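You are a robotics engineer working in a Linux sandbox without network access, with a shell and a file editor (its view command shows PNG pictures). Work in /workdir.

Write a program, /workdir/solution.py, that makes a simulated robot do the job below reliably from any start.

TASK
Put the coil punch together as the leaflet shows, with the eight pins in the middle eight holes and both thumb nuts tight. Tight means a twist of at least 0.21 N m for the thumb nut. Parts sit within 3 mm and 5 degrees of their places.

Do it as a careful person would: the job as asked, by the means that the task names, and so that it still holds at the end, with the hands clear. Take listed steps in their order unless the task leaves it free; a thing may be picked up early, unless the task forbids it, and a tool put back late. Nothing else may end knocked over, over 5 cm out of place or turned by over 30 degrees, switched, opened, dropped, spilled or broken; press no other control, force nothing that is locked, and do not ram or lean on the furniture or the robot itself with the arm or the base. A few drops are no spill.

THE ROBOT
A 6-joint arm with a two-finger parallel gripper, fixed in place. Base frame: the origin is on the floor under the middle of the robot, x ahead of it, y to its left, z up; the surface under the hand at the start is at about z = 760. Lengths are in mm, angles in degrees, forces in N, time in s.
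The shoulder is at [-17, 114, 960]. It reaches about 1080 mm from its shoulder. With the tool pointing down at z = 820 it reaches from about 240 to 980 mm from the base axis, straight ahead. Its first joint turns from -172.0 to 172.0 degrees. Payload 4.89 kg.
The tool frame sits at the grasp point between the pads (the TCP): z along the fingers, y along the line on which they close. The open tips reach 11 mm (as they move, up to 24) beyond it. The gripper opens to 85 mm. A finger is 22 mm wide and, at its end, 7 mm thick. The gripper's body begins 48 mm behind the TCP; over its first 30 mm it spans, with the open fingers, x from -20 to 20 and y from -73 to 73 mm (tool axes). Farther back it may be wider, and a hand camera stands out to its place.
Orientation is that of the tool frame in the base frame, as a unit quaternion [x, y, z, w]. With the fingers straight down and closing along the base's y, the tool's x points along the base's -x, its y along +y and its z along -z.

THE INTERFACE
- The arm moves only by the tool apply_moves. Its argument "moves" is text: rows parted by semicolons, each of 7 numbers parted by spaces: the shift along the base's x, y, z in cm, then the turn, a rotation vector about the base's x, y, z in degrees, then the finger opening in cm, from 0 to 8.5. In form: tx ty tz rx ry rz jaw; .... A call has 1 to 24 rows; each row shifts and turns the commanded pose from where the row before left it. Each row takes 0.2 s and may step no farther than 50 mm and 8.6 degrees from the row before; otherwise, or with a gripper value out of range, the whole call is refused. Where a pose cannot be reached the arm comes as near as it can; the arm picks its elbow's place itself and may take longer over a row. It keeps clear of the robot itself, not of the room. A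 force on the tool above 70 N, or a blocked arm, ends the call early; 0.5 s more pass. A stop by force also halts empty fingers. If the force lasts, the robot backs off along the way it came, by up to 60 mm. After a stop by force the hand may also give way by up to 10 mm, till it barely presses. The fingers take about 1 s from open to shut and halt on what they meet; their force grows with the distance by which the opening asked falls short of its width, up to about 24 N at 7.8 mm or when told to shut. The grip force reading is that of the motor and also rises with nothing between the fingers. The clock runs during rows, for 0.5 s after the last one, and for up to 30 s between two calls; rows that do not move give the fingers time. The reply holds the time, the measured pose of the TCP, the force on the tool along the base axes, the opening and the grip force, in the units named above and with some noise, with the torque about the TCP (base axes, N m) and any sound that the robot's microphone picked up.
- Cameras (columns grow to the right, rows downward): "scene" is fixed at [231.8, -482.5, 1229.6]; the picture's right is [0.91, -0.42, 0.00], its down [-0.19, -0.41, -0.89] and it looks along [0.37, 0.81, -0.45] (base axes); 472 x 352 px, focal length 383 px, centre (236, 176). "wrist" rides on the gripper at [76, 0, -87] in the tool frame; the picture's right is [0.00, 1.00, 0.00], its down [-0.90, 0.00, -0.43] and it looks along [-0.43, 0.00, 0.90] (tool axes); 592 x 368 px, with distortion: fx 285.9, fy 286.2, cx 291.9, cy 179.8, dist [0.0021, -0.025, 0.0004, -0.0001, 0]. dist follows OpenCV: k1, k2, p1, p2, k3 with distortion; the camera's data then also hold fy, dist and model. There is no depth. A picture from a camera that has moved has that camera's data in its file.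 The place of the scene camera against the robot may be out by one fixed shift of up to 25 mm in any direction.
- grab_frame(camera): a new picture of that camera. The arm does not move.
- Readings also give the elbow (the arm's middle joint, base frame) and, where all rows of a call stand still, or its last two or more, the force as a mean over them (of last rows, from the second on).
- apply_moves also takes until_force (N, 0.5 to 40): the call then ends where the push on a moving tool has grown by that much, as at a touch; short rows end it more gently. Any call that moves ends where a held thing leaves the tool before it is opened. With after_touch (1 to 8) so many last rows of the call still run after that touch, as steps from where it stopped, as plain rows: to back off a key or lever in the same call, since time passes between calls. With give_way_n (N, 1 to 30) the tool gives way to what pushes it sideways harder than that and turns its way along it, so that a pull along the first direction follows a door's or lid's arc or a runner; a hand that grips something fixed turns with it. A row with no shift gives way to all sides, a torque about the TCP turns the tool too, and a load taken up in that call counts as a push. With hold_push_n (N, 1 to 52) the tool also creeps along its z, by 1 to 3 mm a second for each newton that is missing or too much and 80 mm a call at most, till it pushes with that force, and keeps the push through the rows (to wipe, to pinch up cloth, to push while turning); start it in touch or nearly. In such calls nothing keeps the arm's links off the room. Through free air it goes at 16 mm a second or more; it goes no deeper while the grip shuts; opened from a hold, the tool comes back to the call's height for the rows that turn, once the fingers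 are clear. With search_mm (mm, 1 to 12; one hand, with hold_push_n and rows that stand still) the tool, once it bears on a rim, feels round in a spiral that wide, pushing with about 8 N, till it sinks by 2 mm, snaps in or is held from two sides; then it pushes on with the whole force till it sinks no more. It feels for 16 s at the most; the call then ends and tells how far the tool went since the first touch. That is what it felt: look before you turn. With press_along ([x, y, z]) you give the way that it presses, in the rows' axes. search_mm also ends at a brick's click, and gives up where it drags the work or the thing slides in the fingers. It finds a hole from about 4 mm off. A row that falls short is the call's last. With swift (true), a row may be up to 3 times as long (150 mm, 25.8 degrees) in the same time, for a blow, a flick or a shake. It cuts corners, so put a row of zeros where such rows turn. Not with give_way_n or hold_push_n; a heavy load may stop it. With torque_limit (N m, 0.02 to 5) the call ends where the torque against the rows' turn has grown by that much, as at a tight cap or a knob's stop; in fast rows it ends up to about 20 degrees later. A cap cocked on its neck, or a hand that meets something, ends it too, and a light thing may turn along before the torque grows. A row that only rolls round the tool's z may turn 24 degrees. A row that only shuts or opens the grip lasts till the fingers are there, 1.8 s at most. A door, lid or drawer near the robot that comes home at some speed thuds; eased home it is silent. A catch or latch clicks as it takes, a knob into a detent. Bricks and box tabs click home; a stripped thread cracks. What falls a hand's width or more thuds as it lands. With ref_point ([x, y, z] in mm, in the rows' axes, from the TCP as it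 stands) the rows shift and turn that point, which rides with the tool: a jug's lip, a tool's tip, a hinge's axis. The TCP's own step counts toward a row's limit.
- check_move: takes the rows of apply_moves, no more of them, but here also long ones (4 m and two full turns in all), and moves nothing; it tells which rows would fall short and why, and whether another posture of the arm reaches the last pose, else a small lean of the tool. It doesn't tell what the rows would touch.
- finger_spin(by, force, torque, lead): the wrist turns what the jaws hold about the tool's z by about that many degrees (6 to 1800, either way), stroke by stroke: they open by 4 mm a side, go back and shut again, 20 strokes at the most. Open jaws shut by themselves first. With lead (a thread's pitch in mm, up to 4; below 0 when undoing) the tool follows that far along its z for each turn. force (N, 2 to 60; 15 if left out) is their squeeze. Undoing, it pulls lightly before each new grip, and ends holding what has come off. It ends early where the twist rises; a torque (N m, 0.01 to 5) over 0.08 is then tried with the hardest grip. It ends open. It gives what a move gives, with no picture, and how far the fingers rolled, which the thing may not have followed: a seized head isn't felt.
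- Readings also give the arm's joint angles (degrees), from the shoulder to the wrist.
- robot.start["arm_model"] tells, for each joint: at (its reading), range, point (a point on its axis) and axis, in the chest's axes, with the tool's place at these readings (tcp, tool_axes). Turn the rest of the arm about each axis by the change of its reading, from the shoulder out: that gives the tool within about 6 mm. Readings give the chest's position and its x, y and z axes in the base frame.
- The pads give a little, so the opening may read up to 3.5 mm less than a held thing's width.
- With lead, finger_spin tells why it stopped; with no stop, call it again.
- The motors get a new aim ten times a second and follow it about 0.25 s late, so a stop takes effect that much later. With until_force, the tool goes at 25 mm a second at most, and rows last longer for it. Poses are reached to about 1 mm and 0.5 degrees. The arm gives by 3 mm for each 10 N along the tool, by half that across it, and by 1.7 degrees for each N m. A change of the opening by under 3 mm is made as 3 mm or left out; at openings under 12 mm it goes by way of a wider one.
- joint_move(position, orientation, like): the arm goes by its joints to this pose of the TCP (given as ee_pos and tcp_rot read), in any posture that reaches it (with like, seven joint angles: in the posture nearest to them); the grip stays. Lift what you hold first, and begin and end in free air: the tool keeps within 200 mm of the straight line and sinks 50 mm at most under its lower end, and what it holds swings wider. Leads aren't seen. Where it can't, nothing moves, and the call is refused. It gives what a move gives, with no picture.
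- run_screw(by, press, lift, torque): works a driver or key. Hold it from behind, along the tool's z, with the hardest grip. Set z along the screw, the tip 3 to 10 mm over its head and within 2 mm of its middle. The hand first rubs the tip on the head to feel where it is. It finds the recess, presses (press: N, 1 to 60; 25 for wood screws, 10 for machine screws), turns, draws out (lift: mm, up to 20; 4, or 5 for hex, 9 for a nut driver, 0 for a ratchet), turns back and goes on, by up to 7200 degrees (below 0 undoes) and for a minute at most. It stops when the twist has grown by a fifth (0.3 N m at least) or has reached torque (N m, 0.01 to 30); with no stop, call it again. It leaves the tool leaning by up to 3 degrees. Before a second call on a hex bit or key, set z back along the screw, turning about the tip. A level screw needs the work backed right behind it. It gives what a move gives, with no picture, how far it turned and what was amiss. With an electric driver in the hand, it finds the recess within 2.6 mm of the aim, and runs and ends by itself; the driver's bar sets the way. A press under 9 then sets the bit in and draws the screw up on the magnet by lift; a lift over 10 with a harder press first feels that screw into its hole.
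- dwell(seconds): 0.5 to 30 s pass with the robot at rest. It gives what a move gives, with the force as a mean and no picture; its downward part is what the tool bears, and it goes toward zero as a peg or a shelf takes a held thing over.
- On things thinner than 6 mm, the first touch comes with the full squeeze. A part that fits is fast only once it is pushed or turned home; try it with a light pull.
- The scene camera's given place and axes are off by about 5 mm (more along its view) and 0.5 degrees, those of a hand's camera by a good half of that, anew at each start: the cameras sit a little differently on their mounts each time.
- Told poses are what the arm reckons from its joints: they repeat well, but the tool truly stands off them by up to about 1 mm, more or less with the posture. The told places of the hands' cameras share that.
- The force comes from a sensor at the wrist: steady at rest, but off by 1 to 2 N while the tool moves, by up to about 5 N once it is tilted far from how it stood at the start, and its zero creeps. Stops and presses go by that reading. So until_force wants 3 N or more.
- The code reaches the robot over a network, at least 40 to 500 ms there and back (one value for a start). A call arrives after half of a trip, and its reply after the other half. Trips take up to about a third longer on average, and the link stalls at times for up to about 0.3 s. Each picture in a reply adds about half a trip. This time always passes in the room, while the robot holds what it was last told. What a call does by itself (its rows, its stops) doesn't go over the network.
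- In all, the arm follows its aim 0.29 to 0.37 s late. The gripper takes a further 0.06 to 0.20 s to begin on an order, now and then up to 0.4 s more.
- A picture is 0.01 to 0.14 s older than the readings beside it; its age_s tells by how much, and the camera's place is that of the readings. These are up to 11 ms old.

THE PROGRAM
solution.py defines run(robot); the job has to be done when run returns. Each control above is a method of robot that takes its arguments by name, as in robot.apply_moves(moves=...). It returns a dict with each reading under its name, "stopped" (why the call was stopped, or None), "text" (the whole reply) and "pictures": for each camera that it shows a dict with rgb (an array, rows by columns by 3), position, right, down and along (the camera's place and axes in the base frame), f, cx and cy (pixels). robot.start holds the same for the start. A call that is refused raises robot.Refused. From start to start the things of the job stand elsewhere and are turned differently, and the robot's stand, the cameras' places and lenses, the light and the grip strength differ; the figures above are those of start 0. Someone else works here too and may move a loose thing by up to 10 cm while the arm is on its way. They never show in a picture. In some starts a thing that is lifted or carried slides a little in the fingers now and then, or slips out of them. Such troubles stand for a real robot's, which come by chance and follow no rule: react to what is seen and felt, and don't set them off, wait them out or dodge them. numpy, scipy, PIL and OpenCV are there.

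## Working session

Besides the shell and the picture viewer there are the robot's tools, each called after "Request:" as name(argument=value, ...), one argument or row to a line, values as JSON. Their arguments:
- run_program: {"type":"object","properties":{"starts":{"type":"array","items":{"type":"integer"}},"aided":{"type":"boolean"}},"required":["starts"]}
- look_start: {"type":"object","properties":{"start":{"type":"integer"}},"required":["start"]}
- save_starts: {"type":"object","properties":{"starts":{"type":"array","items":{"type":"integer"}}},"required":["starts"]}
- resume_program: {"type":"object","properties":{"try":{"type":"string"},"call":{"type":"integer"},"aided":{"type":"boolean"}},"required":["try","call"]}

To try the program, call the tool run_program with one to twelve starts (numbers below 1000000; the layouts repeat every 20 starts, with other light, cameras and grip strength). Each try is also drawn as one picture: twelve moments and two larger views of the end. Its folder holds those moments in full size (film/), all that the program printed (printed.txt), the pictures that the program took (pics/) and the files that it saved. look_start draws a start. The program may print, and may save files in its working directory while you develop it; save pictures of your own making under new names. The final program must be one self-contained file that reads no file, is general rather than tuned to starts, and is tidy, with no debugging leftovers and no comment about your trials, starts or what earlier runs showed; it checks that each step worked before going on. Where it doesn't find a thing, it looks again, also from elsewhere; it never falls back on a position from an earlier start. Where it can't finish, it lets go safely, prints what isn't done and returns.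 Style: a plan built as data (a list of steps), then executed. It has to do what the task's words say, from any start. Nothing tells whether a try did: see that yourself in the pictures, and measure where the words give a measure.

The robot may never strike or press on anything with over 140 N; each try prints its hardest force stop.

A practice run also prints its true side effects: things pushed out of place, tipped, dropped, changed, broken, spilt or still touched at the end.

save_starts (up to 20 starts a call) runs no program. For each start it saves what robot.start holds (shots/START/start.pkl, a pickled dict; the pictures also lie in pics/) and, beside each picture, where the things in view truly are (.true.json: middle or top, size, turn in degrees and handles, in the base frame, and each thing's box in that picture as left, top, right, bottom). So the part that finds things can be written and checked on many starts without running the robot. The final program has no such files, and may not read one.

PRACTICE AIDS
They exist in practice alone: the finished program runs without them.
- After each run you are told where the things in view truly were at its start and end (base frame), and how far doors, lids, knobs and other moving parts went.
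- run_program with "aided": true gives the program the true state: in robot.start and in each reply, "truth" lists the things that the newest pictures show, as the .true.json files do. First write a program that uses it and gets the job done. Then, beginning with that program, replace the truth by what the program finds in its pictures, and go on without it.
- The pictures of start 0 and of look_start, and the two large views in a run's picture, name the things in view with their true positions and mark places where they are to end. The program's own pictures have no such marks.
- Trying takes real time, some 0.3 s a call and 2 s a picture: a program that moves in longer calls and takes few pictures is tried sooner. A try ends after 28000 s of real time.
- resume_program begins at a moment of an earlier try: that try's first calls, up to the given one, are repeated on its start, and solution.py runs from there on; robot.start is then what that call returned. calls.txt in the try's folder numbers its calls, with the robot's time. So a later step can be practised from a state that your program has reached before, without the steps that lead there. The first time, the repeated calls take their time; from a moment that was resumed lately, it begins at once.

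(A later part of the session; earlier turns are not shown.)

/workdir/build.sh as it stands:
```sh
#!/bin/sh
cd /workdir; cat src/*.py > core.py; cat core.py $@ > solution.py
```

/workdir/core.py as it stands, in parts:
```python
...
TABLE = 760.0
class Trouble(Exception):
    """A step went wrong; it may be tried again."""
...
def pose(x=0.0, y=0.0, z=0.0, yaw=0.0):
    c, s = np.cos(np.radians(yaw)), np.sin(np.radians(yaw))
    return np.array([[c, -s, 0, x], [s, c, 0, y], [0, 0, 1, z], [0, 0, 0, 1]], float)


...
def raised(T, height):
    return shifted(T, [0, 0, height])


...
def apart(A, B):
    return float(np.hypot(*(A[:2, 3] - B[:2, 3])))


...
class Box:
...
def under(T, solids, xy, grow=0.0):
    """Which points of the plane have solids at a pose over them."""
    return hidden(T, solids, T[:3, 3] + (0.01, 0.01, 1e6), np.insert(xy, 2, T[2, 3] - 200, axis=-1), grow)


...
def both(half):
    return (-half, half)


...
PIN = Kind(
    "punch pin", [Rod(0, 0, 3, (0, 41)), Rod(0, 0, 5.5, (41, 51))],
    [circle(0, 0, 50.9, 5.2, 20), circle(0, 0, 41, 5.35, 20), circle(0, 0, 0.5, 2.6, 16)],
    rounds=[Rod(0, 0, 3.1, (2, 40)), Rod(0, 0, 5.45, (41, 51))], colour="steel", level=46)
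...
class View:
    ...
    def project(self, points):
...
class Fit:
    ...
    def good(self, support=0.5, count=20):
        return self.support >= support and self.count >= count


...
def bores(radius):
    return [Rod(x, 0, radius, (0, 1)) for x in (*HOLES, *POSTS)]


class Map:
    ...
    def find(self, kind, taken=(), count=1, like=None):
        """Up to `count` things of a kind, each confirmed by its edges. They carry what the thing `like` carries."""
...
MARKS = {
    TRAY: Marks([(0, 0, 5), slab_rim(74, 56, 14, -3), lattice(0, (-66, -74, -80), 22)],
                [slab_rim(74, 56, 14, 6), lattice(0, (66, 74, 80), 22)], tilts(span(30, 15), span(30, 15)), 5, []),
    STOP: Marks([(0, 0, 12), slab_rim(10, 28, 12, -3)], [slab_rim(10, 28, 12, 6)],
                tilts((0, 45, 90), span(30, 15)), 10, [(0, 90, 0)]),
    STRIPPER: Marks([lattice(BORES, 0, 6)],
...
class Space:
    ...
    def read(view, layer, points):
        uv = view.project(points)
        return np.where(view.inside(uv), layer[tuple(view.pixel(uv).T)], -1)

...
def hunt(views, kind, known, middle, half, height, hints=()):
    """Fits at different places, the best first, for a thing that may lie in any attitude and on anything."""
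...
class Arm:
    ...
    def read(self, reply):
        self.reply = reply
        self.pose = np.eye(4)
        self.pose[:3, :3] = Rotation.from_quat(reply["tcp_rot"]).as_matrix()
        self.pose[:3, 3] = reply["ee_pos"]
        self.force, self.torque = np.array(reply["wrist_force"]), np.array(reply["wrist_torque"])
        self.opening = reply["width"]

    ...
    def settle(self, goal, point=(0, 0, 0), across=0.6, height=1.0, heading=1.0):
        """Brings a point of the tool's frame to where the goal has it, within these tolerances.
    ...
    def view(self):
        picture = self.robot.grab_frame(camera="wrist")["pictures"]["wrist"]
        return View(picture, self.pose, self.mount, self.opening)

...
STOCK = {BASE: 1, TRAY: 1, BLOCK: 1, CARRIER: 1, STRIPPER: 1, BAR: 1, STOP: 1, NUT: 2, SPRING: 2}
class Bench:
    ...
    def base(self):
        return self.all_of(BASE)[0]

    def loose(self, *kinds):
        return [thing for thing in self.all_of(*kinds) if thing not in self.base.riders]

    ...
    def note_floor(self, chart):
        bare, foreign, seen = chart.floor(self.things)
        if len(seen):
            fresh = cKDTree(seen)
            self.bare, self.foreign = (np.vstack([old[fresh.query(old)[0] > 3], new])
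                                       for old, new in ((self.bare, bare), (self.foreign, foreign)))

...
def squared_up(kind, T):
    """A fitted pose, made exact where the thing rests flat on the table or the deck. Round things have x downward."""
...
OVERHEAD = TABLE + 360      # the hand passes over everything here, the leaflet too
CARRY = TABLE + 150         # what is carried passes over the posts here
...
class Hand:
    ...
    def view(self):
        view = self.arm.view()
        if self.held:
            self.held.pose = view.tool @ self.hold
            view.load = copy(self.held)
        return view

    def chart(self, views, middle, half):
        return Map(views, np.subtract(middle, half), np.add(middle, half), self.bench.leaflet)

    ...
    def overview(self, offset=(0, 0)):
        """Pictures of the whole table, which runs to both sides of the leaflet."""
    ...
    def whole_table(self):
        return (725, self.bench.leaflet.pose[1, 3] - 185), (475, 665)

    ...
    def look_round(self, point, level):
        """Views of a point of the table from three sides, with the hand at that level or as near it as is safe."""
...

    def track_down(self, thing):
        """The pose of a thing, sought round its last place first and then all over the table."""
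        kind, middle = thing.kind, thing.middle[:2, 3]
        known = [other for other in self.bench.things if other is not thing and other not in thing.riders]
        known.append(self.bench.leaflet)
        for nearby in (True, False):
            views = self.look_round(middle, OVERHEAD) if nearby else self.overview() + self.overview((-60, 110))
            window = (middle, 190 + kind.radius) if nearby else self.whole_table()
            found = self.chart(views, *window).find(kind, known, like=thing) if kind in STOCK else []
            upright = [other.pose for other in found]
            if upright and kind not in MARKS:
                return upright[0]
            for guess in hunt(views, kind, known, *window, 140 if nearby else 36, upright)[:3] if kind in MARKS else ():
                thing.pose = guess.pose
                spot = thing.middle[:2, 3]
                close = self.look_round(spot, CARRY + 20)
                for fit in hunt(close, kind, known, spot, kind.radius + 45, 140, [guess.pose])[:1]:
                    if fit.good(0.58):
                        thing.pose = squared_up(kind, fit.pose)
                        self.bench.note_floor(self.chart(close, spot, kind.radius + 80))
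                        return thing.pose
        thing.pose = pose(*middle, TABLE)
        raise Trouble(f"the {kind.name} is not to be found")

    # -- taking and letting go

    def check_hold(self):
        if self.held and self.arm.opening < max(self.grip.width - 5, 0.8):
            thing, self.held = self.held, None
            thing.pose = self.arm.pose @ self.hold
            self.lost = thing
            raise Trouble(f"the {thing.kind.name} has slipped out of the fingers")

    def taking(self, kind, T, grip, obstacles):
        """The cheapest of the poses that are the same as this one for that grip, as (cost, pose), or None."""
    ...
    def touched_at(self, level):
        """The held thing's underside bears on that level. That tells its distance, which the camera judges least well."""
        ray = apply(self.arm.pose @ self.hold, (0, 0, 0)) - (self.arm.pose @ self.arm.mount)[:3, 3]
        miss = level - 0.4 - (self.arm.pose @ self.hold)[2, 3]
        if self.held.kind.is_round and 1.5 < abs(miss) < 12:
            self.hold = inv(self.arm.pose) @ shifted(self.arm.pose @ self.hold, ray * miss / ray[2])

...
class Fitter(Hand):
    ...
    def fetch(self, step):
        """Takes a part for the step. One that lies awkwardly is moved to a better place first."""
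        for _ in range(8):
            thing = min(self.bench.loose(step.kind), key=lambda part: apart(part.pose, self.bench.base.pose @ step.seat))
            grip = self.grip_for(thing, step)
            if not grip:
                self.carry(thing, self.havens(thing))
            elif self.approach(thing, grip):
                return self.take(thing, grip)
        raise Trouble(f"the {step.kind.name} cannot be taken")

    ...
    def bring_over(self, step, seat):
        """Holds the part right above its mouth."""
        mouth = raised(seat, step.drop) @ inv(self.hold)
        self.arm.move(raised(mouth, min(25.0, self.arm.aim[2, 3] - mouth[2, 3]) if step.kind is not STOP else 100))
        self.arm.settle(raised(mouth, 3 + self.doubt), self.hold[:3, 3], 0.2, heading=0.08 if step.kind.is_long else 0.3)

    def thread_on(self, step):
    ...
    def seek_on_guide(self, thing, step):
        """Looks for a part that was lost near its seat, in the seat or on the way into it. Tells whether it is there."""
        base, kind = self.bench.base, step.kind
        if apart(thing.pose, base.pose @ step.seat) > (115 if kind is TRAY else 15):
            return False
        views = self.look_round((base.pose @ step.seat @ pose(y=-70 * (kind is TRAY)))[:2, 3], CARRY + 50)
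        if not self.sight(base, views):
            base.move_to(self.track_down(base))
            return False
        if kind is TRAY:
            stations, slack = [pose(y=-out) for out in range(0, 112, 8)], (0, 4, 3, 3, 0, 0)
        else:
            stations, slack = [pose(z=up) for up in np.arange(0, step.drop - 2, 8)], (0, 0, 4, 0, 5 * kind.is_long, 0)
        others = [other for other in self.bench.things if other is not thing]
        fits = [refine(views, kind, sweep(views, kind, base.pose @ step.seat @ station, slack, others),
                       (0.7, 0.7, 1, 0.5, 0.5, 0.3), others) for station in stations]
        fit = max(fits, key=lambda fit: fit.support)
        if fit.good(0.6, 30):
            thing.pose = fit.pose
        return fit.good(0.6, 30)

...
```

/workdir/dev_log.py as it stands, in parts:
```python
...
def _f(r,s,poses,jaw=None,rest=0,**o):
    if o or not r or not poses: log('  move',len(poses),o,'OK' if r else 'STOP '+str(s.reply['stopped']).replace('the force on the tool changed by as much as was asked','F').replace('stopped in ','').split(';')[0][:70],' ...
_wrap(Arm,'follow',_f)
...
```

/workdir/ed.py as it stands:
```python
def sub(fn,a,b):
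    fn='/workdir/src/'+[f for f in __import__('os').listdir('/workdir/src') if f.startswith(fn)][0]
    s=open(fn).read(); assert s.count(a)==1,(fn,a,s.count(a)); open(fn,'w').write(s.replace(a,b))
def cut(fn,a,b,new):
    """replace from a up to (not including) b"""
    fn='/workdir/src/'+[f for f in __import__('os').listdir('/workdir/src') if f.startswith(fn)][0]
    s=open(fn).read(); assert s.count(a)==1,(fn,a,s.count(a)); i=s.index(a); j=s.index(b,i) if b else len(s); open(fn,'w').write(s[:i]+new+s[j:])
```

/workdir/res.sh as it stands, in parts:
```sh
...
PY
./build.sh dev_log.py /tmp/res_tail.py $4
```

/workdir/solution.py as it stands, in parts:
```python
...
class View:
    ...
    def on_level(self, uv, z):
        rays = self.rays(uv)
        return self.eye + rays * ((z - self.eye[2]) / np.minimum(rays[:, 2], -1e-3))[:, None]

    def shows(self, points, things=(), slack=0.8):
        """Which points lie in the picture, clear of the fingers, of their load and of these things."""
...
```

```bash
cd /workdir; cat src/c_view.py
```

```text
# ---------------------------------------------------------------- pictures

def told_pose(picture):
    T = np.eye(4)
    axes = np.array([picture["right"], picture["down"], picture["along"]], float).T
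    T[:3, :3] = Rotation.from_matrix(axes).as_matrix()
    T[:3, 3] = picture["position"]
    return T


def ramp(value, low, high):
    return np.clip((value - low) / (high - low), 0, 1).astype(np.float32)


def sample(image, uv, how=cv2.INTER_LINEAR):
    """The image's values at a two-dimensional array of pixel positions."""
    uv = uv.astype(np.float32)
    return cv2.remap(image, uv[..., 0], uv[..., 1], how, borderMode=cv2.BORDER_REPLICATE)


class View:
    """A picture of the hand camera. `mount` is the camera's pose in the tool's frame."""

    def __init__(self, picture, tool, mount, opening):
        self.rgb = np.asarray(picture["rgb"], np.float32)
        self.tool, self.pose, self.opening = tool, tool @ mount, opening
        self.load = None        # what the fingers hold
        self.focal = np.array([picture["f"], picture.get("fy", picture["f"])])
        self.centre = np.array([picture["cx"], picture["cy"]])
        self.dist = np.array(picture.get("dist", np.zeros(5)), float)

    @property
    def eye(self):
        return self.pose[:3, 3]

    def project(self, points):
        q = (points - self.eye) @ self.pose[:3, :3]
        depth = np.maximum(q[..., 2], 1e-3)
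        x, y = np.clip(q[..., 0] / depth, -1.4, 1.4), np.clip(q[..., 1] / depth, -1.0, 1.0)
        k1, k2, p1, p2, k3 = self.dist
        r = x * x + y * y
        gain = 1 + r * (k1 + r * (k2 + r * k3))
        bent = np.stack([x * gain + 2 * p1 * x * y + p2 * (r + 2 * x * x),
                         y * gain + p1 * (r + 2 * y * y) + 2 * p2 * x * y], -1)
        return bent * self.focal + self.centre

    def inside(self, uv, margin=3):
        return ((uv > margin) & (uv < np.array(self.rgb.shape[1::-1]) - 1 - margin)).all(-1)

    def pixel(self, uv):
        """Row and column of the nearest pixels."""
        return np.clip(np.rint(uv[..., ::-1]), 0, np.array(self.rgb.shape[:2]) - 1).astype(np.int32)

    def rays(self, uv):
        lens = np.array([[self.focal[0], 0, self.centre[0]], [0, self.focal[1], self.centre[1]], [0, 0, 1]])
        flat = cv2.undistortPoints(np.asarray(uv, float).reshape(-1, 1, 2), lens, self.dist)[:, 0]
        return np.c_[flat, np.ones(len(flat))] @ self.pose[:3, :3].T

    def on_level(self, uv, z):
        rays = self.rays(uv)
        return self.eye + rays * ((z - self.eye[2]) / np.minimum(rays[:, 2], -1e-3))[:, None]

    def shows(self, points, things=(), slack=0.8):
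        """Which points lie in the picture, clear of the fingers, of their load and of these things."""
        seen = self.inside(self.project(points))
        covers = [(self.tool, hand(self.opening)[3:])]
        covers += [(thing.pose, thing.kind.solids) for thing in (self.load, *things) if thing]
        for T, solids in covers:
            seen[seen] = ~hidden(T, solids, self.eye, points[seen], slack)
        return seen

    def silhouette(self, T, solids, grow):
        """The pixels on and next to solids at a pose."""
        height, width = self.rgb.shape[:2]
        rays = self.rays(grid(np.arange(0.5, height, 2), np.arange(0.5, width, 2))[:, ::-1])
        mask = hidden(T, solids, self.eye, self.eye + 1500 * rays, grow)
        return np.kron(mask.reshape(height // 2, -1), np.ones((2, 2), bool))

    @cached_property
    def fingers(self):
        return self.silhouette(self.tool, hand(self.opening)[3:], 4)

    @cached_property
    def balanced(self):
        """The picture with the cloth on the table made white."""
        pixels = self.rgb[::4, ::4].reshape(-1, 3) + 1
        bright, pale = pixels.max(1), pixels.min(1) / pixels.max(1)
        cloth = (pale > 0.75) & (bright < 250) & (bright > 0.6 * np.percentile(bright, 90))
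        white = np.median(pixels[cloth], 0) if cloth.sum() > 100 else np.full(3, np.percentile(bright, 90))
        return cv2.GaussianBlur(self.rgb, (0, 0), 0.6) / white.astype(np.float32)

    @cached_property
    def colours(self):
        """For each colour, how well every pixel has it, from 0 to 1."""
        hue, saturation, value = cv2.split(cv2.cvtColor(self.balanced, cv2.COLOR_RGB2HSV))
        vivid = ramp(saturation, 0.22, 0.4) * ramp(value * saturation, 0.04, 0.09)

        def near(middle, half):
            return vivid * ramp(abs(wrap(hue - middle)), half + 3, half - 3)

        around = cv2.morphologyEx(value, cv2.MORPH_CLOSE, np.ones((41, 41), np.uint8)) + 0.02
        close_by = cv2.morphologyEx(value, cv2.MORPH_CLOSE, np.ones((15, 15), np.uint8)) + 0.02
        size = int(17 * self.focal[0] / (self.eye[2] - TABLE - 20)) | 1
        beside = cv2.morphologyEx(value, cv2.MORPH_OPEN, cv2.getStructuringElement(cv2.MORPH_ELLIPSE, (size, size)))
        return {"red": near(0, 14), "brown": near(25, 10), "yellow": near(52, 16), "green": near(130, 35),
                "blue": near(205, 22), "vivid": vivid * ramp(saturation, 0.35, 0.45),
                "dark": ramp(value / around, 0.75, 0.45) * (1 - vivid),
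                "hole": ramp(value / close_by, 0.85, 0.55) * ramp(close_by, 0.4, 0.55),
                "steel": ramp(value - beside, 0.04, 0.16) * ramp(saturation, 0.3, 0.15) * ramp(value, 0.4, 0.6),
                "white": ramp(value, 0.45, 0.6) * ramp(saturation, 0.25, 0.15), "black": ramp(value, 0.35, 0.25)}

    @cached_property
    def slopes(self):
        """Per pixel, relative to brightness: the colour's structure tensor and the grey's gradient."""
        smooth = cv2.GaussianBlur(self.rgb, (0, 0), 0.9)
        scale = 8 * (smooth.mean(2, keepdims=True) + 25)
        dx, dy = cv2.Sobel(smooth, -1, 1, 0) / scale, cv2.Sobel(smooth, -1, 0, 1) / scale
        return np.dstack([(dx * dx).mean(2), (dx * dy).mean(2), (dy * dy).mean(2), dx.mean(2), dy.mean(2)])


# ---------------------------------------------------------------- fitting edges

@dataclass
class Fit:
    pose: np.ndarray
    support: float      # share of the visible edge samples that lie on an edge of the picture
    count: int          # visible samples

    def good(self, support=0.5, count=20):
        return self.support >= support and self.count >= count


class Outline:
    """The edge samples of a kind at a pose that a view shows, with their normals in the picture."""

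    def __init__(self, view, kind, T, others=()):
        edges = kind.seen_from(apply(inv(T), view.eye))
        world = apply(T, edges[:, :3])
        keep = view.shows(world, others) & ~hidden(T, kind.solids, view.eye, world, -0.7)
        edges, world = edges[keep], world[keep]
        self.view, self.points, self.hole = view, edges[:, :3], edges[:, 6] > 0
        self.uv = view.project(world)
        along = view.project(world + 0.1 * edges[:, 3:6] @ T[:3, :3].T) - self.uv
        self.along = along / (np.linalg.norm(along, axis=1, keepdims=True) + 1e-9)
        self.normal = self.along[:, ::-1] * [-1, 1]

    def jacobian(self, T, pivot):
        """Pixels per step of the part's six freedoms."""
        steps = [self.view.project(apply(nudged(T, step, pivot), self.points)) for step in 0.05 * np.eye(6)]
        return (np.stack(steps, -1) - self.uv[..., None]) / 0.05

    def response(self, uv):
        """How much of an edge of the right direction each sample meets at these pixels, from 0 to 1."""
        rows, columns = np.moveaxis(self.view.pixel(uv), -1, 0)
        xx, xy, yy, gx, gy = np.moveaxis(self.view.slopes[rows, columns], -1, 0)
        nx, ny = self.normal.T.astype(np.float32)
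        across = np.maximum(xx * nx * nx + 2 * xy * nx * ny + yy * ny * ny, 0)
        strength = np.where(self.hole, gx * nx + gy * ny, np.sqrt(across))
        strength = np.maximum(strength - 0.7 * np.sqrt(np.maximum(xx + yy - across, 0)), 0)
        return strength / (strength + 0.05)

    def match(self, reach):
        """Seeks the edge along each normal. Gives the offsets in pixels and where there is one."""
        offsets = span(reach + 1.5, 0.25)
        uv = self.uv[:, None] + self.normal[:, None] * offsets[:, None]
        profile = np.mean([sample(self.view.rgb, uv + side * self.along[:, None], cv2.INTER_CUBIC)
                           for side in (-0.7, 0, 0.7)], axis=0)
        slope = 4 * ndimage.gaussian_filter1d(profile, 2, axis=1, order=1)
        slope = np.where(self.hole[:, None], slope.mean(2), np.sqrt((slope ** 2).mean(2)))
        a, b, c = slope[:, :-2], slope[:, 1:-1], slope[:, 2:]
        peaks = (b > a) & (b >= c) & (b > 1.5 + 0.015 * profile.mean((1, 2))[:, None])
        peaks &= abs(offsets[1:-1]) <= reach
        best = (peaks * np.sqrt(abs(b)) * np.exp(-(offsets[1:-1] / reach) ** 2)).argmax(1)
        a, b, c, found = (table[np.arange(len(best)), best] for table in (a, b, c, peaks))
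        return offsets[best + 1] + 0.125 * (a - c) / np.minimum(a - 2 * b + c, -1e-6), found


def outlines(views, kind, T, others=()):
    every = (Outline(view, kind, T, others) for view in views)
    return [outline for outline in every if len(outline.uv) >= 4]


def sweep(views, kind, T, ranges, others=(), pivot=SAME):
    """Tries all poses within the ranges of the six freedoms, and gives the one that meets most edges."""
    seen = outlines(views, kind, T, others)
    if not seen:
        return T
    jacobians = [outline.jacobian(T, pivot) for outline in seen]
    gain = np.percentile(np.linalg.norm(np.vstack(jacobians), axis=1), 80, axis=0)
    step = np.minimum(1.5 / np.maximum(gain, 1e-3), 3.0)
    while np.prod(2 * np.ceil(np.asarray(ranges) / step) + 1) > 12000:
        step *= 1.1
    trials = grid(*map(span, ranges, step)).astype(np.float32)
    score = 0
    for outline, J in zip(seen, jacobians):
        flat, uv = J.reshape(-1, 6).T.astype(np.float32), outline.uv.astype(np.float32)
        score += np.concatenate([outline.response(uv + (some @ flat).reshape(len(some), -1, 2)).sum(1)
                                 for some in np.array_split(trials, len(trials) // 500 + 1)])
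    far = (trials / np.maximum(ranges, 1e-3)) ** 2
    return nudged(T, trials[np.argmax(score * (1 - 0.04 * far.sum(1)))], pivot)


def robust_step(J, miss, at, spread, scale):
    """The step that best explains the misses; `at` is the way come so far from the prior."""
    prior = np.diag(1 / np.maximum(spread, 1e-4) ** 2)
    step = np.zeros(len(at))
    for _ in range(5):
        weight = 1 / (1 + ((miss - J @ step) / scale) ** 2) ** 2 / 0.5 ** 2
        step = np.linalg.solve(J.T @ (J * weight[:, None]) + prior, J.T @ (miss * weight) - prior @ at)
    return step


def refine(views, kind, T, spread, others=(), pivot=SAME, prior=None):
    """Fits the pose to the edges nearby; `spread` is how far each freedom may be from the prior."""
    prior = T if prior is None else prior
    for reach in (3.0, 2.5, 1.5, 1.5):
        seen = outlines(views, kind, T, others)
        if not seen:
            return Fit(T, 0.0, 0)
        miss, found = map(np.concatenate, zip(*[outline.match(reach) for outline in seen]))
        J = np.vstack([np.einsum("nc,nck->nk", o.normal, o.jacobian(T, pivot)) for o in seen])
        at = six_of(inv(prior @ pivot) @ T @ pivot)
        step = robust_step(J[found], miss[found], at, np.asarray(spread, float), reach / 2)
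        T = nudged(T, step, pivot)
    return Fit(T, float(np.mean(found & (abs(miss - J @ step) < 0.7))), len(miss))


def trace_pin(views, T, spread, others=()):
    """Fits a fallen pin by its gleam, as its outline fades into its shadow. Freedoms: x, y, z, tilt, heading."""
    along, across = np.arange(-5, 58, 2.0) / 51, span(7.5, 1.25)
    gleam = ramp(abs(across) - np.where(along > 0.8, 3.8, 1.8)[:, None], 0.8, -0.8) * (abs(along - 0.5) < 0.5)[:, None]
    rows = [view.shows(apply(T, np.outer(along, (0, 0, 51))), others, -0.5) for view in views]
    usable = [(view, seen) for view, seen in zip(views, rows) if seen.mean() > 0.4]
    if not usable:
        return Fit(T, 0.0, 0)
    best = np.r_[(T @ PIN.middle)[:3, 3], tilt_of(T), np.degrees(np.arctan2(T[1, 2], T[0, 2]))]
    dice = np.random.default_rng(0)
    for scale in 0.7 ** np.arange(10):
        trials = best + np.vstack([np.zeros(5), dice.normal(size=(150, 5))]) * spread * scale
        middle, (tilt, heading) = trials[:, :3], np.radians(trials[:, 3:].T)
        half = 25.5 * np.c_[np.sin(tilt) * np.cos(heading), np.sin(tilt) * np.sin(heading), np.cos(tilt)]
        scores = []
        for view, seen in usable:
            side = np.cross(half, middle - view.eye)
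            side /= np.linalg.norm(side, axis=1, keepdims=True)
            tip, head, edge = (view.project(p)[:, None, None] for p in (middle - half, middle + half, middle + half + side))
            uv = tip + (head - tip) * along[seen, None, None] + (edge - head) * across[:, None]
            light = sample(view.colours["steel"], uv.reshape(len(trials), -1, 2))
            wanted = gleam[seen].ravel() - gleam[seen].mean()
            scores.append(light @ wanted / len(wanted) / wanted.std() / np.hypot(light.std(1), 0.08))
        score = np.average(scores, 0, [seen.sum() for _, seen in usable])
        best = trials[score.argmax()]
    found = pose(*best[:3], best[4]) @ turn(y=best[3]) @ inv(PIN.middle)
    return Fit(found, float(score.max()), 2 * sum(seen.sum() for _, seen in usable))


def level_pivot(kind, T):
    """The middle of a thing at a pose, with level axes, in the thing's frame."""
    return inv(T) @ pose(*(T @ kind.middle)[:3, 3])


def measure(views, kind, T, reach, swing=0.0, others=(), lift=0.4):
    """Measures a thing that may have shifted by `reach` mm and swung by `swing` degrees from a pose."""
    if kind is PIN and tilt_of(T) > 20:
        return trace_pin(views, T, (reach / 2, reach / 2, 0, 0, swing), others)
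    swing = 0.0 if kind.is_round and abs(T[2, 2]) > 0.99 else swing
    T = sweep(views, kind, T, (reach, reach, 0, 0, 0, swing), others, level_pivot(kind, T))
    return refine(views, kind, T, (3, 3, lift, 0, 0, 3 if swing else 0), others, level_pivot(kind, T))


def calibrate(views, T, mount):
    """Fits the camera's mount along with the base's pose. Gives both."""
    spread = np.array([5, 5, 0, 0, 0, 3, 4, 4, 4, 0.6, 0.6, 0.6])
    alone = [refine([view], BASE, sweep([view], BASE, T, (13, 13, 0, 0, 0, 2)), (5, 5, 5, 1, 1, 3))
             for view in views]
    usable = [(view, fit.pose) for view, fit in zip(views, alone) if fit.good(0.55, 120)]
    if len(usable) < 3:
        raise Trouble("the base is not seen well enough to calibrate the camera")
    spots = [Outline(view, BASE, found) for view, found in usable]

    def pixels(change):
        for view in views:
            view.pose = view.tool @ mount @ motion(change[6:])
        return np.concatenate([o.view.project(apply(T @ motion(change[:6]), o.points)).ravel() for o in spots])

    seen, change = np.concatenate([o.uv.ravel() for o in spots]), np.zeros(12)
    for scale in (30, 5, 1, 0.5):
        now = pixels(change)
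        J = np.stack([pixels(change + step) - now for step in 0.01 * np.eye(12)], 1) / 0.01
        change = change + robust_step(J, seen - now, change, spread, scale)
    if np.median(abs(seen - pixels(change))) > 0.6:
        raise Trouble("the views of the base do not agree")
    return mount @ motion(change[6:]), T @ motion(change[:6])


# ---------------------------------------------------------------- the leaflet

def sheet_points(step, margin=0.0):
    """Points of the leaflet on its sheet, and in the frame of its foot on the table."""
    width, height = SHEET_SIZE
    flat = grid(span(width / 2 + margin - step, step), np.arange(step / 2, height + margin, step))
    lean = np.radians(SHEET_LEAN)
    return flat, np.c_[flat[:, 0], flat[:, 1] * np.sin(lean), flat[:, 1] * np.cos(lean)]


def find_leaflet(views, middle, reach, step, swing, count):
    """Correlates the layout of the drawings with the pictures. Gives the best pose and its score."""
    flat, points = sheet_points(count)
    ink = np.any([(abs(flat - box[:2]) < box[2:]).all(1) for box in DRAWINGS], axis=0).astype(np.float32)
    shifts = grid(span(reach[0], step), span(reach[1], step), [0])
    best = (middle, -1.0)
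    lights = [cv2.GaussianBlur(np.minimum(view.balanced.min(2), 1), (0, 0), 2.5) for view in views]
    for angle in span(swing, step / 3):
        T = middle @ pose(yaw=angle)
        world = apply(T, points)
        total = np.zeros((len(shifts), len(points)), np.float32)
        weight = np.zeros_like(total)
        for view, light in zip(views, lights):
            uv = view.project(world + shifts[:, None])
            seen = view.inside(uv) & ~view.fingers[tuple(np.moveaxis(view.pixel(uv), -1, 0))]
            total += seen * sample(light, uv)
            weight += seen
        seen = weight > 0
        n = np.maximum(seen.sum(1, keepdims=True), 1)
        light = total / np.maximum(weight, 1)
        light, dark = seen * (light - light.sum(1, keepdims=True) / n), seen * (ink - (seen @ ink)[:, None] / n)
        score = -(light * dark).sum(1) / np.sqrt((light ** 2).sum(1) * (dark ** 2).sum(1) + 1e-6)
        score *= np.sqrt(seen.mean(1))
        if score.max() > best[1]:
            best = (shifted(T, shifts[score.argmax()]), float(score.max()))
    return best


def leaflet_thing(T):
    """The leaflet as an obstacle: the sheet, and the room of its stand behind it."""
    width, height = SHEET_SIZE
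    lean = np.radians(SHEET_LEAN)
    levels = np.linspace(0, height, 21)
    stairs = [Box(both(width / 2), (a * np.sin(lean), b * np.sin(lean) + 8), (a * np.cos(lean), b * np.cos(lean)))
              for a, b in zip(levels, levels[1:])]
    return Thing(Kind("leaflet", stairs + [Box(both(width / 2), (0, 190), (0, 3))], colour="print"), T)
```

```bash
cd /workdir; cat src/d1_find.py src/d2_hunt.py; awk 'length>120{print FILENAME":"FNR": "length}' src/*.py; python -m pyflakes core.py 2>&1 | head
```

```text
# ---------------------------------------------------------------- finding things

def bores(radius):
    return [Rod(x, 0, radius, (0, 1)) for x in (*HOLES, *POSTS)]


class Map:
    """Pictures laid out on a level plane, over a window of the table."""
    CELL = 2.0

    def __init__(self, views, low, high, leaflet):
        self.views, self.low, self.leaflet = views, np.array(low, float), leaflet
        axes = [np.arange(a, b, self.CELL) for a, b in zip(low, high)]
        self.xy = grid(*axes).reshape(len(axes[0]), len(axes[1]), 2)

    @cached_property
    def weights(self):
        """How much each view counts in each cell: most where it looks straight down."""
        coarse = self.xy[::4, ::4]
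        points = np.c_[coarse.reshape(-1, 2), np.full(coarse[..., 0].size, TABLE + 14)]
        out = []
        for view in self.views:
            rays = points - view.eye
            seen = view.shows(points, slack=4) & ~behind_leaflet(self.leaflet, view.eye, points)
            weight = seen * (rays[:, 2] ** 2 / (rays ** 2).sum(1)) ** 6 * (300 / rays[:, 2]) ** 2
            weight = weight.reshape(coarse.shape[:2]).astype(np.float32)
            weight = cv2.blur(cv2.erode(weight, np.ones((3, 3))), (2, 2))
            out.append(np.kron(weight, np.ones((4, 4), np.float32))[:len(self.xy), :self.xy.shape[1]])
        return out

    def layers(self, colour, height):
        """For each view that adds to the map: its weights, and the colour on the plane at that height."""
        points = np.dstack([self.xy, np.full(self.xy.shape[:2], TABLE + height)])
        for view, weight in zip(self.views, self.weights):
            if weight.any():
                window = ndimage.find_objects((weight > 0).astype(np.uint8))[0]
                layer = np.zeros_like(weight)
                layer[window] = sample(view.colours[colour], view.project(points[window]))
                yield weight, layer

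    def blend(self, colour, height):
        total = sum(weight * layer for weight, layer in self.layers(colour, height))
        return np.float32(total / (sum(self.weights) + 1e-9))

    def floor(self, things):
        """The points of bare table, and those with something on them that is none of these things."""
        xy = self.xy[::2, ::2].reshape(-1, 2)
        points = np.c_[xy, np.full(len(xy), TABLE + 2)]
        votes = np.zeros((len(xy), 3))
        for view, weight in zip(self.views, self.weights):
            weight = weight[::2, ::2].ravel()
            cells = np.flatnonzero(weight > 0)
            cells = cells[view.shows(points[cells], things, slack=5)]
            pixels = tuple(view.pixel(view.project(points[cells])).T)
            marked = np.maximum(view.colours["vivid"], view.colours["black"])[pixels]
            votes[cells] += weight[cells, None] * np.c_[view.colours["white"][pixels], marked, np.ones(len(cells))]
        for thing in things:
            votes[thing.covers(xy, 8)] = (1, 0, 1) if thing.pose[2, 3] < TABLE + 3 else 0
        bare, foreign = (votes[:, :2] > 0.5 * votes[:, 2:]).T
        foreign = ndimage.binary_opening(foreign.reshape(self.xy[::2, ::2].shape[:2]), np.ones((2, 2))).ravel()
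        return xy[bare], xy[foreign], xy[votes[:, 2] > 0]

    def stencil(self, kind, yaw):
        """Adds up the colour where the kind has it, and takes off what lies around."""
        offsets = span(kind.radius + 14, self.CELL)
        xy, T = grid(offsets, offsets).reshape(len(offsets), -1, 2), pose(yaw=yaw)
        on = under(T, kind.solids, xy)
        off = under(T, kind.solids, xy, 13) & ~under(T, kind.solids, xy, 5)
        if kind.bare:
            on, off = on & ~under(T, kind.bare, xy), off | under(T, kind.bare, xy, -3)
        if kind.colour == "hole":
            on, off = under(T, bores(3), xy), under(T, [Box(both(112), both(14), (0, 1))], xy) & ~under(T, bores(5.5), xy)
        return np.float32(on / on.sum() - off / off.sum())

    def candidates(self, kind, taken, count):
        """The likeliest poses of a kind, away from the things already known."""
        layer = self.blend(kind.colour, kind.rests[0] + kind.level)
        for thing in taken:
            layer[thing.covers(self.xy, 4)] = 0
        yaws = np.arange(*kind.yaws) if not kind.is_round else kind.yaws
        best, heading = np.full(layer.shape, -1, np.float32), np.zeros(layer.shape)
        for yaw in yaws:
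            score = cv2.filter2D(layer, -1, self.stencil(kind, yaw), borderType=cv2.BORDER_CONSTANT)
            heading[score > best] = yaw
            best = np.maximum(best, score)
        for _ in range(count):
            cell = np.unravel_index(best.argmax(), best.shape)
            if best[cell] < 0.25:
                return
            yield pose(*self.xy[cell], TABLE, heading[cell]), float(best[cell])
            best[np.linalg.norm(self.xy - self.xy[cell], axis=-1) < 25] = 0

    def best_views(self, kind, T):
        points = apply(T, kind.skin[::7])
        merit = [view.shows(points, slack=2).mean() ** 3 / np.linalg.norm(view.eye - T[:3, 3]) ** 3
                 for view in self.views]
        return [self.views[i] for i in np.argsort(merit)[::-1][:2] if merit[i] > 0.4 * max(merit)]

    def find(self, kind, taken=(), count=1, like=None):
        """Up to `count` things of a kind, each confirmed by its edges. They carry what the thing `like` carries."""
        found = []
        for T, score in self.candidates(kind, taken, count + 2):
            views = self.best_views(kind, T)
            flips = (0, 180) if kind in (STRIPPER, CARRIER, BASE) else (0,)
            guesses = [T @ pose(z=rest, yaw=flip) for rest in kind.rests for flip in flips] if views else []
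            fits = [measure(views, kind, guess, 10, 5, like.riders_at(guess) if like else (), 2) for guess in guesses]
            fit = max(fits, key=lambda f: f.support, default=None)
            if fit and fit.good(0.45):
                fit.pose[2, 3] = TABLE + min(kind.rests, key=lambda rest: abs(TABLE + rest - fit.pose[2, 3]))
                found.append((fit.support * score, Thing(kind, fit.pose)))
        things = []
        for _, thing in sorted(found, key=lambda entry: -entry[0]):
            if len(things) < count and all(apart(thing.pose, other.pose) > kind.radius for other in things):
                things.append(thing)
        return things


def behind_leaflet(leaflet, eye, points, margin=12):
    """Which points the leaflet hides from the eye, or has right behind them."""
    back = inv(leaflet.pose @ turn(x=90 - SHEET_LEAN))
    eye, points = apply(back, eye), apply(back, points)
    share = eye[2] / (eye[2] - points[:, 2] + 1e-9)
    x, y, _ = (eye + (points - eye) * share[:, None]).T
    return ((share > 0) & (share < 1.02) & (abs(x) < SHEET_SIZE[0] / 2 + margin)
            & (y > 0) & (y < SHEET_SIZE[1] + margin))



# ---------------------------------------------------------------- finding fallen things

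def lattice(x, y, z):
    return grid(*map(np.atleast_1d, (x, y, z))).astype(float)


def slab_rim(length, width, z, grow):
    x, y = (np.linspace(3 - half, half - 3, 7 if half > 20 else 3) for half in (length, width))
    return np.vstack([lattice(x, both(width + grow), z), lattice(both(length + grow), y, z)])


def drum_rim(radius, *levels):
    return np.vstack([circle(0, 0, z, radius, 8)[:, :3] for z in levels])


def tilts(pitches, rolls=(0,)):
    return [turn(x=roll) @ turn(y=pitch) for pitch in pitches for roll in rolls]


@dataclass
class Marks:
    """What gives a fallen part away."""
    inner: list         # points that have its colour, the first one near its middle
    outer: list         # points that lack it
    attitudes: list
    step: float         # between the headings to try
    swaps: list         # turns after which it looks much the same


BORES = np.r_[HOLES[5], np.delete(HOLES, (5, 8)), POSTS]
FLAT, ON_EDGE = tilts(span(40, 5)), [T @ turn(x=90) for T in tilts(span(10, 5))]
MARKS = {
    TRAY: Marks([(0, 0, 5), slab_rim(74, 56, 14, -3), lattice(0, (-66, -74, -80), 22)],
                [slab_rim(74, 56, 14, 6), lattice(0, (66, 74, 80), 22)], tilts(span(30, 15), span(30, 15)), 5, []),
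    STOP: Marks([(0, 0, 12), slab_rim(10, 28, 12, -3)], [slab_rim(10, 28, 12, 6)],
                tilts((0, 45, 90), span(30, 15)), 10, [(0, 90, 0)]),
    STRIPPER: Marks([lattice(BORES, 0, 6)],
                    [lattice(BORES + 6.35, 0, 6), lattice(BORES[::2], both(9), 6), lattice([HOLES[8]] * 3, 0, 6)],
                    FLAT, 2, [(0, 0, 180)]),
    CARRIER: Marks([(0, 0, 8), slab_rim(115, 17, 8, -3)], [slab_rim(115, 17, 8, 6)], FLAT + ON_EDGE, 2.5,
                   [(0, 0, 180), (90, 0, 0), (0, 127.3, 127.3)]),
    BAR: Marks([(0, 0, 17), slab_rim(115, 14, 17, -3)], [slab_rim(115, 14, 17, 6)], FLAT + ON_EDGE, 2.5,
               [(180, 0, 0), (90, 0, 0), (-90, 0, 0)]),
    SPRING: Marks([(0, 0, 12), drum_rim(5.5, 4, 21)], [drum_rim(16.5, 4, 21)], tilts((0, 45, 90)), 20, []),
    NUT: Marks([(9, 0, 10), drum_rim(11.7, 10)], [drum_rim(22.7, 10)], tilts(range(0, 181, 36)), 30, [(0, 180, 0)]),
    PIN: Marks([lattice(0, 0, (25, 3, 8, 14, 19, 31, 37, 43, 48)), lattice(0, both(2.5), 46)],
               [lattice(0, both(7), (3, 14, 25, 35)), lattice(0, both(10), 46), lattice(0, 0, (-6, -10, 57, 61))],
               tilts(np.arange(26.5, 150, 12)), 6, [(0, 180, 0)]),
}


class Space:
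    """How well several views agree on the colour of a kind, in the cells of the space over a window of the table."""
    CELL = np.array([2.0, 2.0, 3.0])

    def __init__(self, views, kind, known, middle, half, height):
        self.kind, self.low = kind, np.r_[np.subtract(middle, half), TABLE]
        size = np.r_[np.multiply(half, (2, 2)), height]
        axes = [np.arange(*limits) for limits in zip(self.low, self.low + size, self.CELL)]
        points = grid(*axes)
        layers = [self.layer(view, known) for view in views]
        cells = np.flatnonzero(sum(self.read(view, layer, points) > 0.15 for view, layer in zip(views, layers)) > 1)
        points, total, count = points[cells], 0, 0
        for view, layer in zip(views, layers):
            colour = self.read(view, layer, points)
            seen = colour >= 0
            seen[seen] = view.shows(points[seen], [thing for thing in known if thing.kind.colour != "print"], -0.5)
            total, count = total + seen * np.sqrt(abs(colour) + 0.02), count + seen
        self.value = np.zeros([len(axis) for axis in axes], np.float32)
        self.value.flat[cells] = (total / np.maximum(count, 2)) ** 2

    def layer(self, view, known):
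        """The colour in a view, damped on known things that have it too, and -1 on the fingers and the leaflet."""
        layer = cv2.GaussianBlur(view.colours[self.kind.colour], (0, 0), 0.7)
        for thing in known:
            alike = thing.kind.solids if thing.kind.colour == self.kind.colour else thing.kind.glints * (self.kind is PIN)
            if alike:
                layer[view.silhouette(thing.pose, alike, 1.5)] *= 0.2
            if thing.kind.colour == "print":
                layer[view.silhouette(thing.pose, thing.kind.solids, 8)] = -1
        return np.where(view.fingers, -1, layer)

    @staticmethod
    def read(view, layer, points):
        uv = view.project(points)
        return np.where(view.inside(uv), layer[tuple(view.pixel(uv).T)], -1)

    def guesses(self, places, each):
        """The poses that explain the colour best: for some places, a few that differ in their turn."""
        marks = MARKS[self.kind]
        inner, outer = np.vstack(marks.inner), np.vstack(marks.outer)
        cells = np.argwhere(self.value > 0.55)
        cells = cells[np.argsort(-self.value[tuple(cells.T)] * np.random.uniform(0.7, 1, len(cells)))[:8000]]
        turns = [pose(yaw=yaw) @ attitude for attitude in marks.attitudes for yaw in np.arange(0, 360, marks.step)]
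        pad = np.ceil((self.kind.radius + 45) / self.CELL).astype(int)
        value = np.pad(self.value, np.c_[pad, pad])
        strides = np.array(value.strides) // value.itemsize
        spots, at = np.vstack([inner, outer]) - inner[0], (cells + pad) @ strides
        weights = np.float32(np.r_[np.full(len(inner), 1 / len(inner)), np.full(len(outer), -1 / len(outer))])
        offsets = [np.rint(apply(T, spots) / self.CELL).astype(int) @ strides for T in turns]
        scores = np.array([value.ravel()[at[:, None] + offset] @ weights for offset in offsets])
        points, found = self.low + cells * self.CELL, []
        axes = np.array([T[:3, 2] if self.kind.is_round else T[:3, :3].ravel() / 2 ** 0.5 for T in turns])
        for _ in range(places):
            if not scores.size or scores.max() < 0.25:
                break
            near = np.linalg.norm(points - points[scores.max(0).argmax()], axis=1) < 18
            local, least = scores[:, near], 0.75 * scores.max()
            scores[:, near] = 0
            for _ in range(each):
                which, where = np.unravel_index(local.argmax(), local.shape)
                if local[which, where] > least:
                    found.append(shifted(turns[which] @ pose(*-inner[0]), points[near][where]))
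                    local[np.linalg.norm(axes - axes[which], axis=1) < 0.45] = 0
        return found


def solid_at(things, points, grow):
    """Which points lie inside these things."""
    inside = np.zeros(len(points), bool)
    for thing in things:
        local = apply(inv(thing.pose), points)
        for solid in thing.kind.solids:
            inside |= solid.holds(local, grow)
    return inside


def fit_freely(views, kind, T, others):
    """Fits all freedoms of a thing that lies roughly at a pose, or in another attitude that looks much the same."""
    spin = 0 if kind.is_round else 1
    if kind.is_long:
        T = sweep(views, kind, T, (8, 3, 8, 0, 4, 2), others, kind.middle)
    elif kind is not PIN:
        T = sweep(views, kind, T, (5, 4, 6, 12, 14, 10 * spin), others, kind.middle)
    fits = []
    for swap in [(0, 0, 0)] + MARKS[kind].swaps:
        alike = nudged(T, (0, 0, 0, *swap), kind.middle)
        if kind.is_long:
            alike = sweep(views, kind, alike, (2, 5, 5, 36, 1, 1), others, kind.middle)
        fits.append(trace_pin(views, alike, (2.5, 2.5, 3, 14, 6), others) if kind is PIN
                    else refine(views, kind, alike, (3, 3, 3, 6, 6, 6 * spin), others, kind.middle))
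    return max(fits, key=lambda fit: fit.support)


def hunt(views, kind, known, middle, half, height, hints=()):
    """Fits at different places, the best first, for a thing that may lie in any attitude and on anything."""
    fits = []
    for T in [*hints, *Space(views, kind, known, middle, half, height).guesses(5, 4)]:
        others = [thing for thing in known if apart(thing.pose, T) < thing.kind.radius + kind.radius + 80]
        nearest = sorted(views, key=lambda view: apart(view.tool, T))[:4]
        fit = fit_freely(nearest, kind, T, others)
        skin = apply(fit.pose, kind.skin)
        if skin[:, 2].min() > TABLE + 4 and not solid_at(others, skin - (0, 0, 3), 1).any():
            fit.support *= 0.8
        if fit.good(0.35, 30) and skin[:, 2].min() > TABLE - 4 and solid_at(others, skin, -1.5).mean() < 0.1:
            fits.append(fit)
    fits.sort(key=lambda fit: -fit.support * fit.count ** 0.2)
    middles = [fit.pose @ kind.middle for fit in fits]
    return [fit for i, fit in enumerate(fits) if all(apart(middles[i], better) > 30 for better in middles[:i])]
src/c_view.py:246: 124
src/d1_find.py:72: 122
src/d2_hunt.py:78: 122
src/g_hand.py:298: 122
src/h_work.py:107: 121
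src/h_work.py:234: 121
src/h_work.py:292: 121
python3.13: No module named pyflakes
```

```bash
cd /workdir; python - <<'E'
from ed import *
sub('c','''            tip, head, edge = (view.project(p)[:, None, None] for p in (middle - half, middle + half, middle + half + side))
''','''            marks = (middle - half, middle + half, middle + half + side)
            tip, head, edge = (view.project(mark)[:, None, None] for mark in marks)
''')
sub('d1','''            on, off = under(T, bores(3), xy), under(T, [Box(both(112), both(14), (0, 1))], xy) & ~under(T, bores(5.5), xy)
''','''            on = under(T, bores(3), xy)
            off = under(T, [Box(both(112), both(14), (0, 1))], xy) & ~under(T, bores(5.5), xy)
''')
sub('d2','''            alike = thing.kind.solids if thing.kind.colour == self.kind.colour else thing.kind.glints * (self.kind is PIN)
''','''            glints = thing.kind.glints if self.kind is PIN else []
            alike = thing.kind.solids if thing.kind.colour == self.kind.colour else glints
''')
sub('g','''"""The held thing's underside bears on that level. That tells its distance, which the camera judges least well."""''',
 '''"""The held thing bears on that level. That tells its distance, which the camera judges least well."""''')
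sub('h','''        for _ in range(8):
            thing = min(self.bench.loose(step.kind), key=lambda part: apart(part.pose, self.bench.base.pose @ step.seat))
''','''        for _ in range(8):
            seat = self.bench.base.pose @ step.seat
            thing = min(self.bench.loose(step.kind), key=lambda part: apart(part.pose, seat))
''')
sub('h','''        self.arm.settle(raised(mouth, 3 + self.doubt), self.hold[:3, 3], 0.2, heading=0.08 if step.kind.is_long else 0.3)
''','''        heading = 0.08 if step.kind.is_long else 0.3
        self.arm.settle(raised(mouth, 3 + self.doubt), self.hold[:3, 3], 0.2, heading=heading)
''')
sub('h','''"""Looks for a part that was lost near its seat, in the seat or on the way into it. Tells whether it is there."""''','''"""Looks for a part that was lost near its seat, in it or on the way into it. Tells whether it is there."""''')
cut('g','    def track_down(self, thing):','    # -- taking and letting go','''    def track_down(self, thing):
        """The pose of a thing, sought round its last place first and then all over the table."""
        kind, middle = thing.kind, thing.middle[:2, 3]
        known = [other for other in self.bench.things if other is not thing and other not in thing.riders]
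        known.append(self.bench.leaflet)
        for nearby in (True, False):
            if nearby:
                views, window, height = self.look_round(middle, OVERHEAD), (middle, 190 + kind.radius), 140
            else:
                views, window, height = self.overview() + self.overview((-60, 110)), self.whole_table(), 36
            found = self.chart(views, *window).find(kind, known, like=thing) if kind in STOCK else []
            upright = [other.pose for other in found]
            if kind in MARKS:
                for guess in hunt(views, kind, known, *window, height, upright)[:3]:
                    if self.confirm(thing, guess.pose, known):
                        return thing.pose
            elif upright:
                return upright[0]
        thing.pose = pose(*middle, TABLE)
        raise Trouble(f"the {kind.name} is not to be found")

    def confirm(self, thing, guess, known):
        """Takes a close look at where a fallen thing seems to lie. Tells whether it is there."""
        kind, thing.pose = thing.kind, guess
        spot = thing.middle[:2, 3]
        views = self.look_round(spot, CARRY + 20)
        fits = hunt(views, kind, known, spot, kind.radius + 45, 140, [guess])
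        if not (fits and fits[0].good(0.58)):
            return False
        thing.pose = squared_up(kind, fits[0].pose)
        self.bench.note_floor(self.chart(views, spot, kind.radius + 80))
        return True

''')
import re,glob
fs=sorted(glob.glob('src/*.py'))
for f in fs:
    s=open(f).read().strip('\n')+'\n'+('\n\n' if f!=fs[-1] else ''); open(f,'w').write(s)
E
./build.sh; awk 'length>120{print FILENAME":"FNR": "length}' src/*.py; python - <<'E'
import ast,re,collections
s=open('/workdir/core.py').read(); t=ast.parse(s)
words=collections.Counter(re.findall(r'[A-Za-z_]\w*',s))
for n in ast.walk(t):
    if isinstance(n,(ast.FunctionDef,ast.ClassDef)) and words[n.name]<2: print('unused',n.name)
    if isinstance(n,ast.Name) and isinstance(n.ctx,ast.Store) and words[n.id]<2: print('unused var',n.id)
    if isinstance(n,ast.Attribute) and isinstance(n.ctx,ast.Store) and words[n.attr]<2: print('unused attr',n.attr)
    if isinstance(n,ast.FunctionDef):
        used={m.id for m in ast.walk(n) if isinstance(m,ast.Name) and isinstance(m.ctx,ast.Load)}
        for a in n.args.args:
            if a.arg not in used and a.arg!='self': print('unused arg',n.name,a.arg)
        for m in ast.walk(n):
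            if isinstance(m,ast.Name) and isinstance(m.ctx,ast.Store) and m.id not in used and m.id!='_': print('unused local',n.name,m.id)
print(re.findall(r'\n{4,}',s).__len__(), s.count('\n'))
E
grep -n "\.force\b" core.py
```

```text
unused on_level
unused arg survey step
0 2284
1139:        self.force, self.torque = np.array(reply["wrist_force"]), np.array(reply["wrist_torque"])
```

```bash
cd /workdir; python - <<'E'
from ed import *
cut('c','    def on_level(self, uv, z):','    def shows(','')
sub('e','''        self.force, self.torque = np.array(reply["wrist_force"]), np.array(reply["wrist_torque"])
        self.opening = reply["width"]
''','''        self.torque, self.opening = np.array(reply["wrist_torque"]), reply["width"]
''')
s=open('dev_log.py').read(); s=s.replace("s.force.round(1)","np.array(s.reply['wrist_force'])"); open('dev_log.py','w').write(s)
E
./build.sh dev_log.py; python -c "
import solution; print(len(solution.PLAN))"; rm -f log.txt; du -sh runs; df -h . | tail -1
```

```text
18
4.1G	runs
/dev/vda        252G  5.6G   76G   7% /
```

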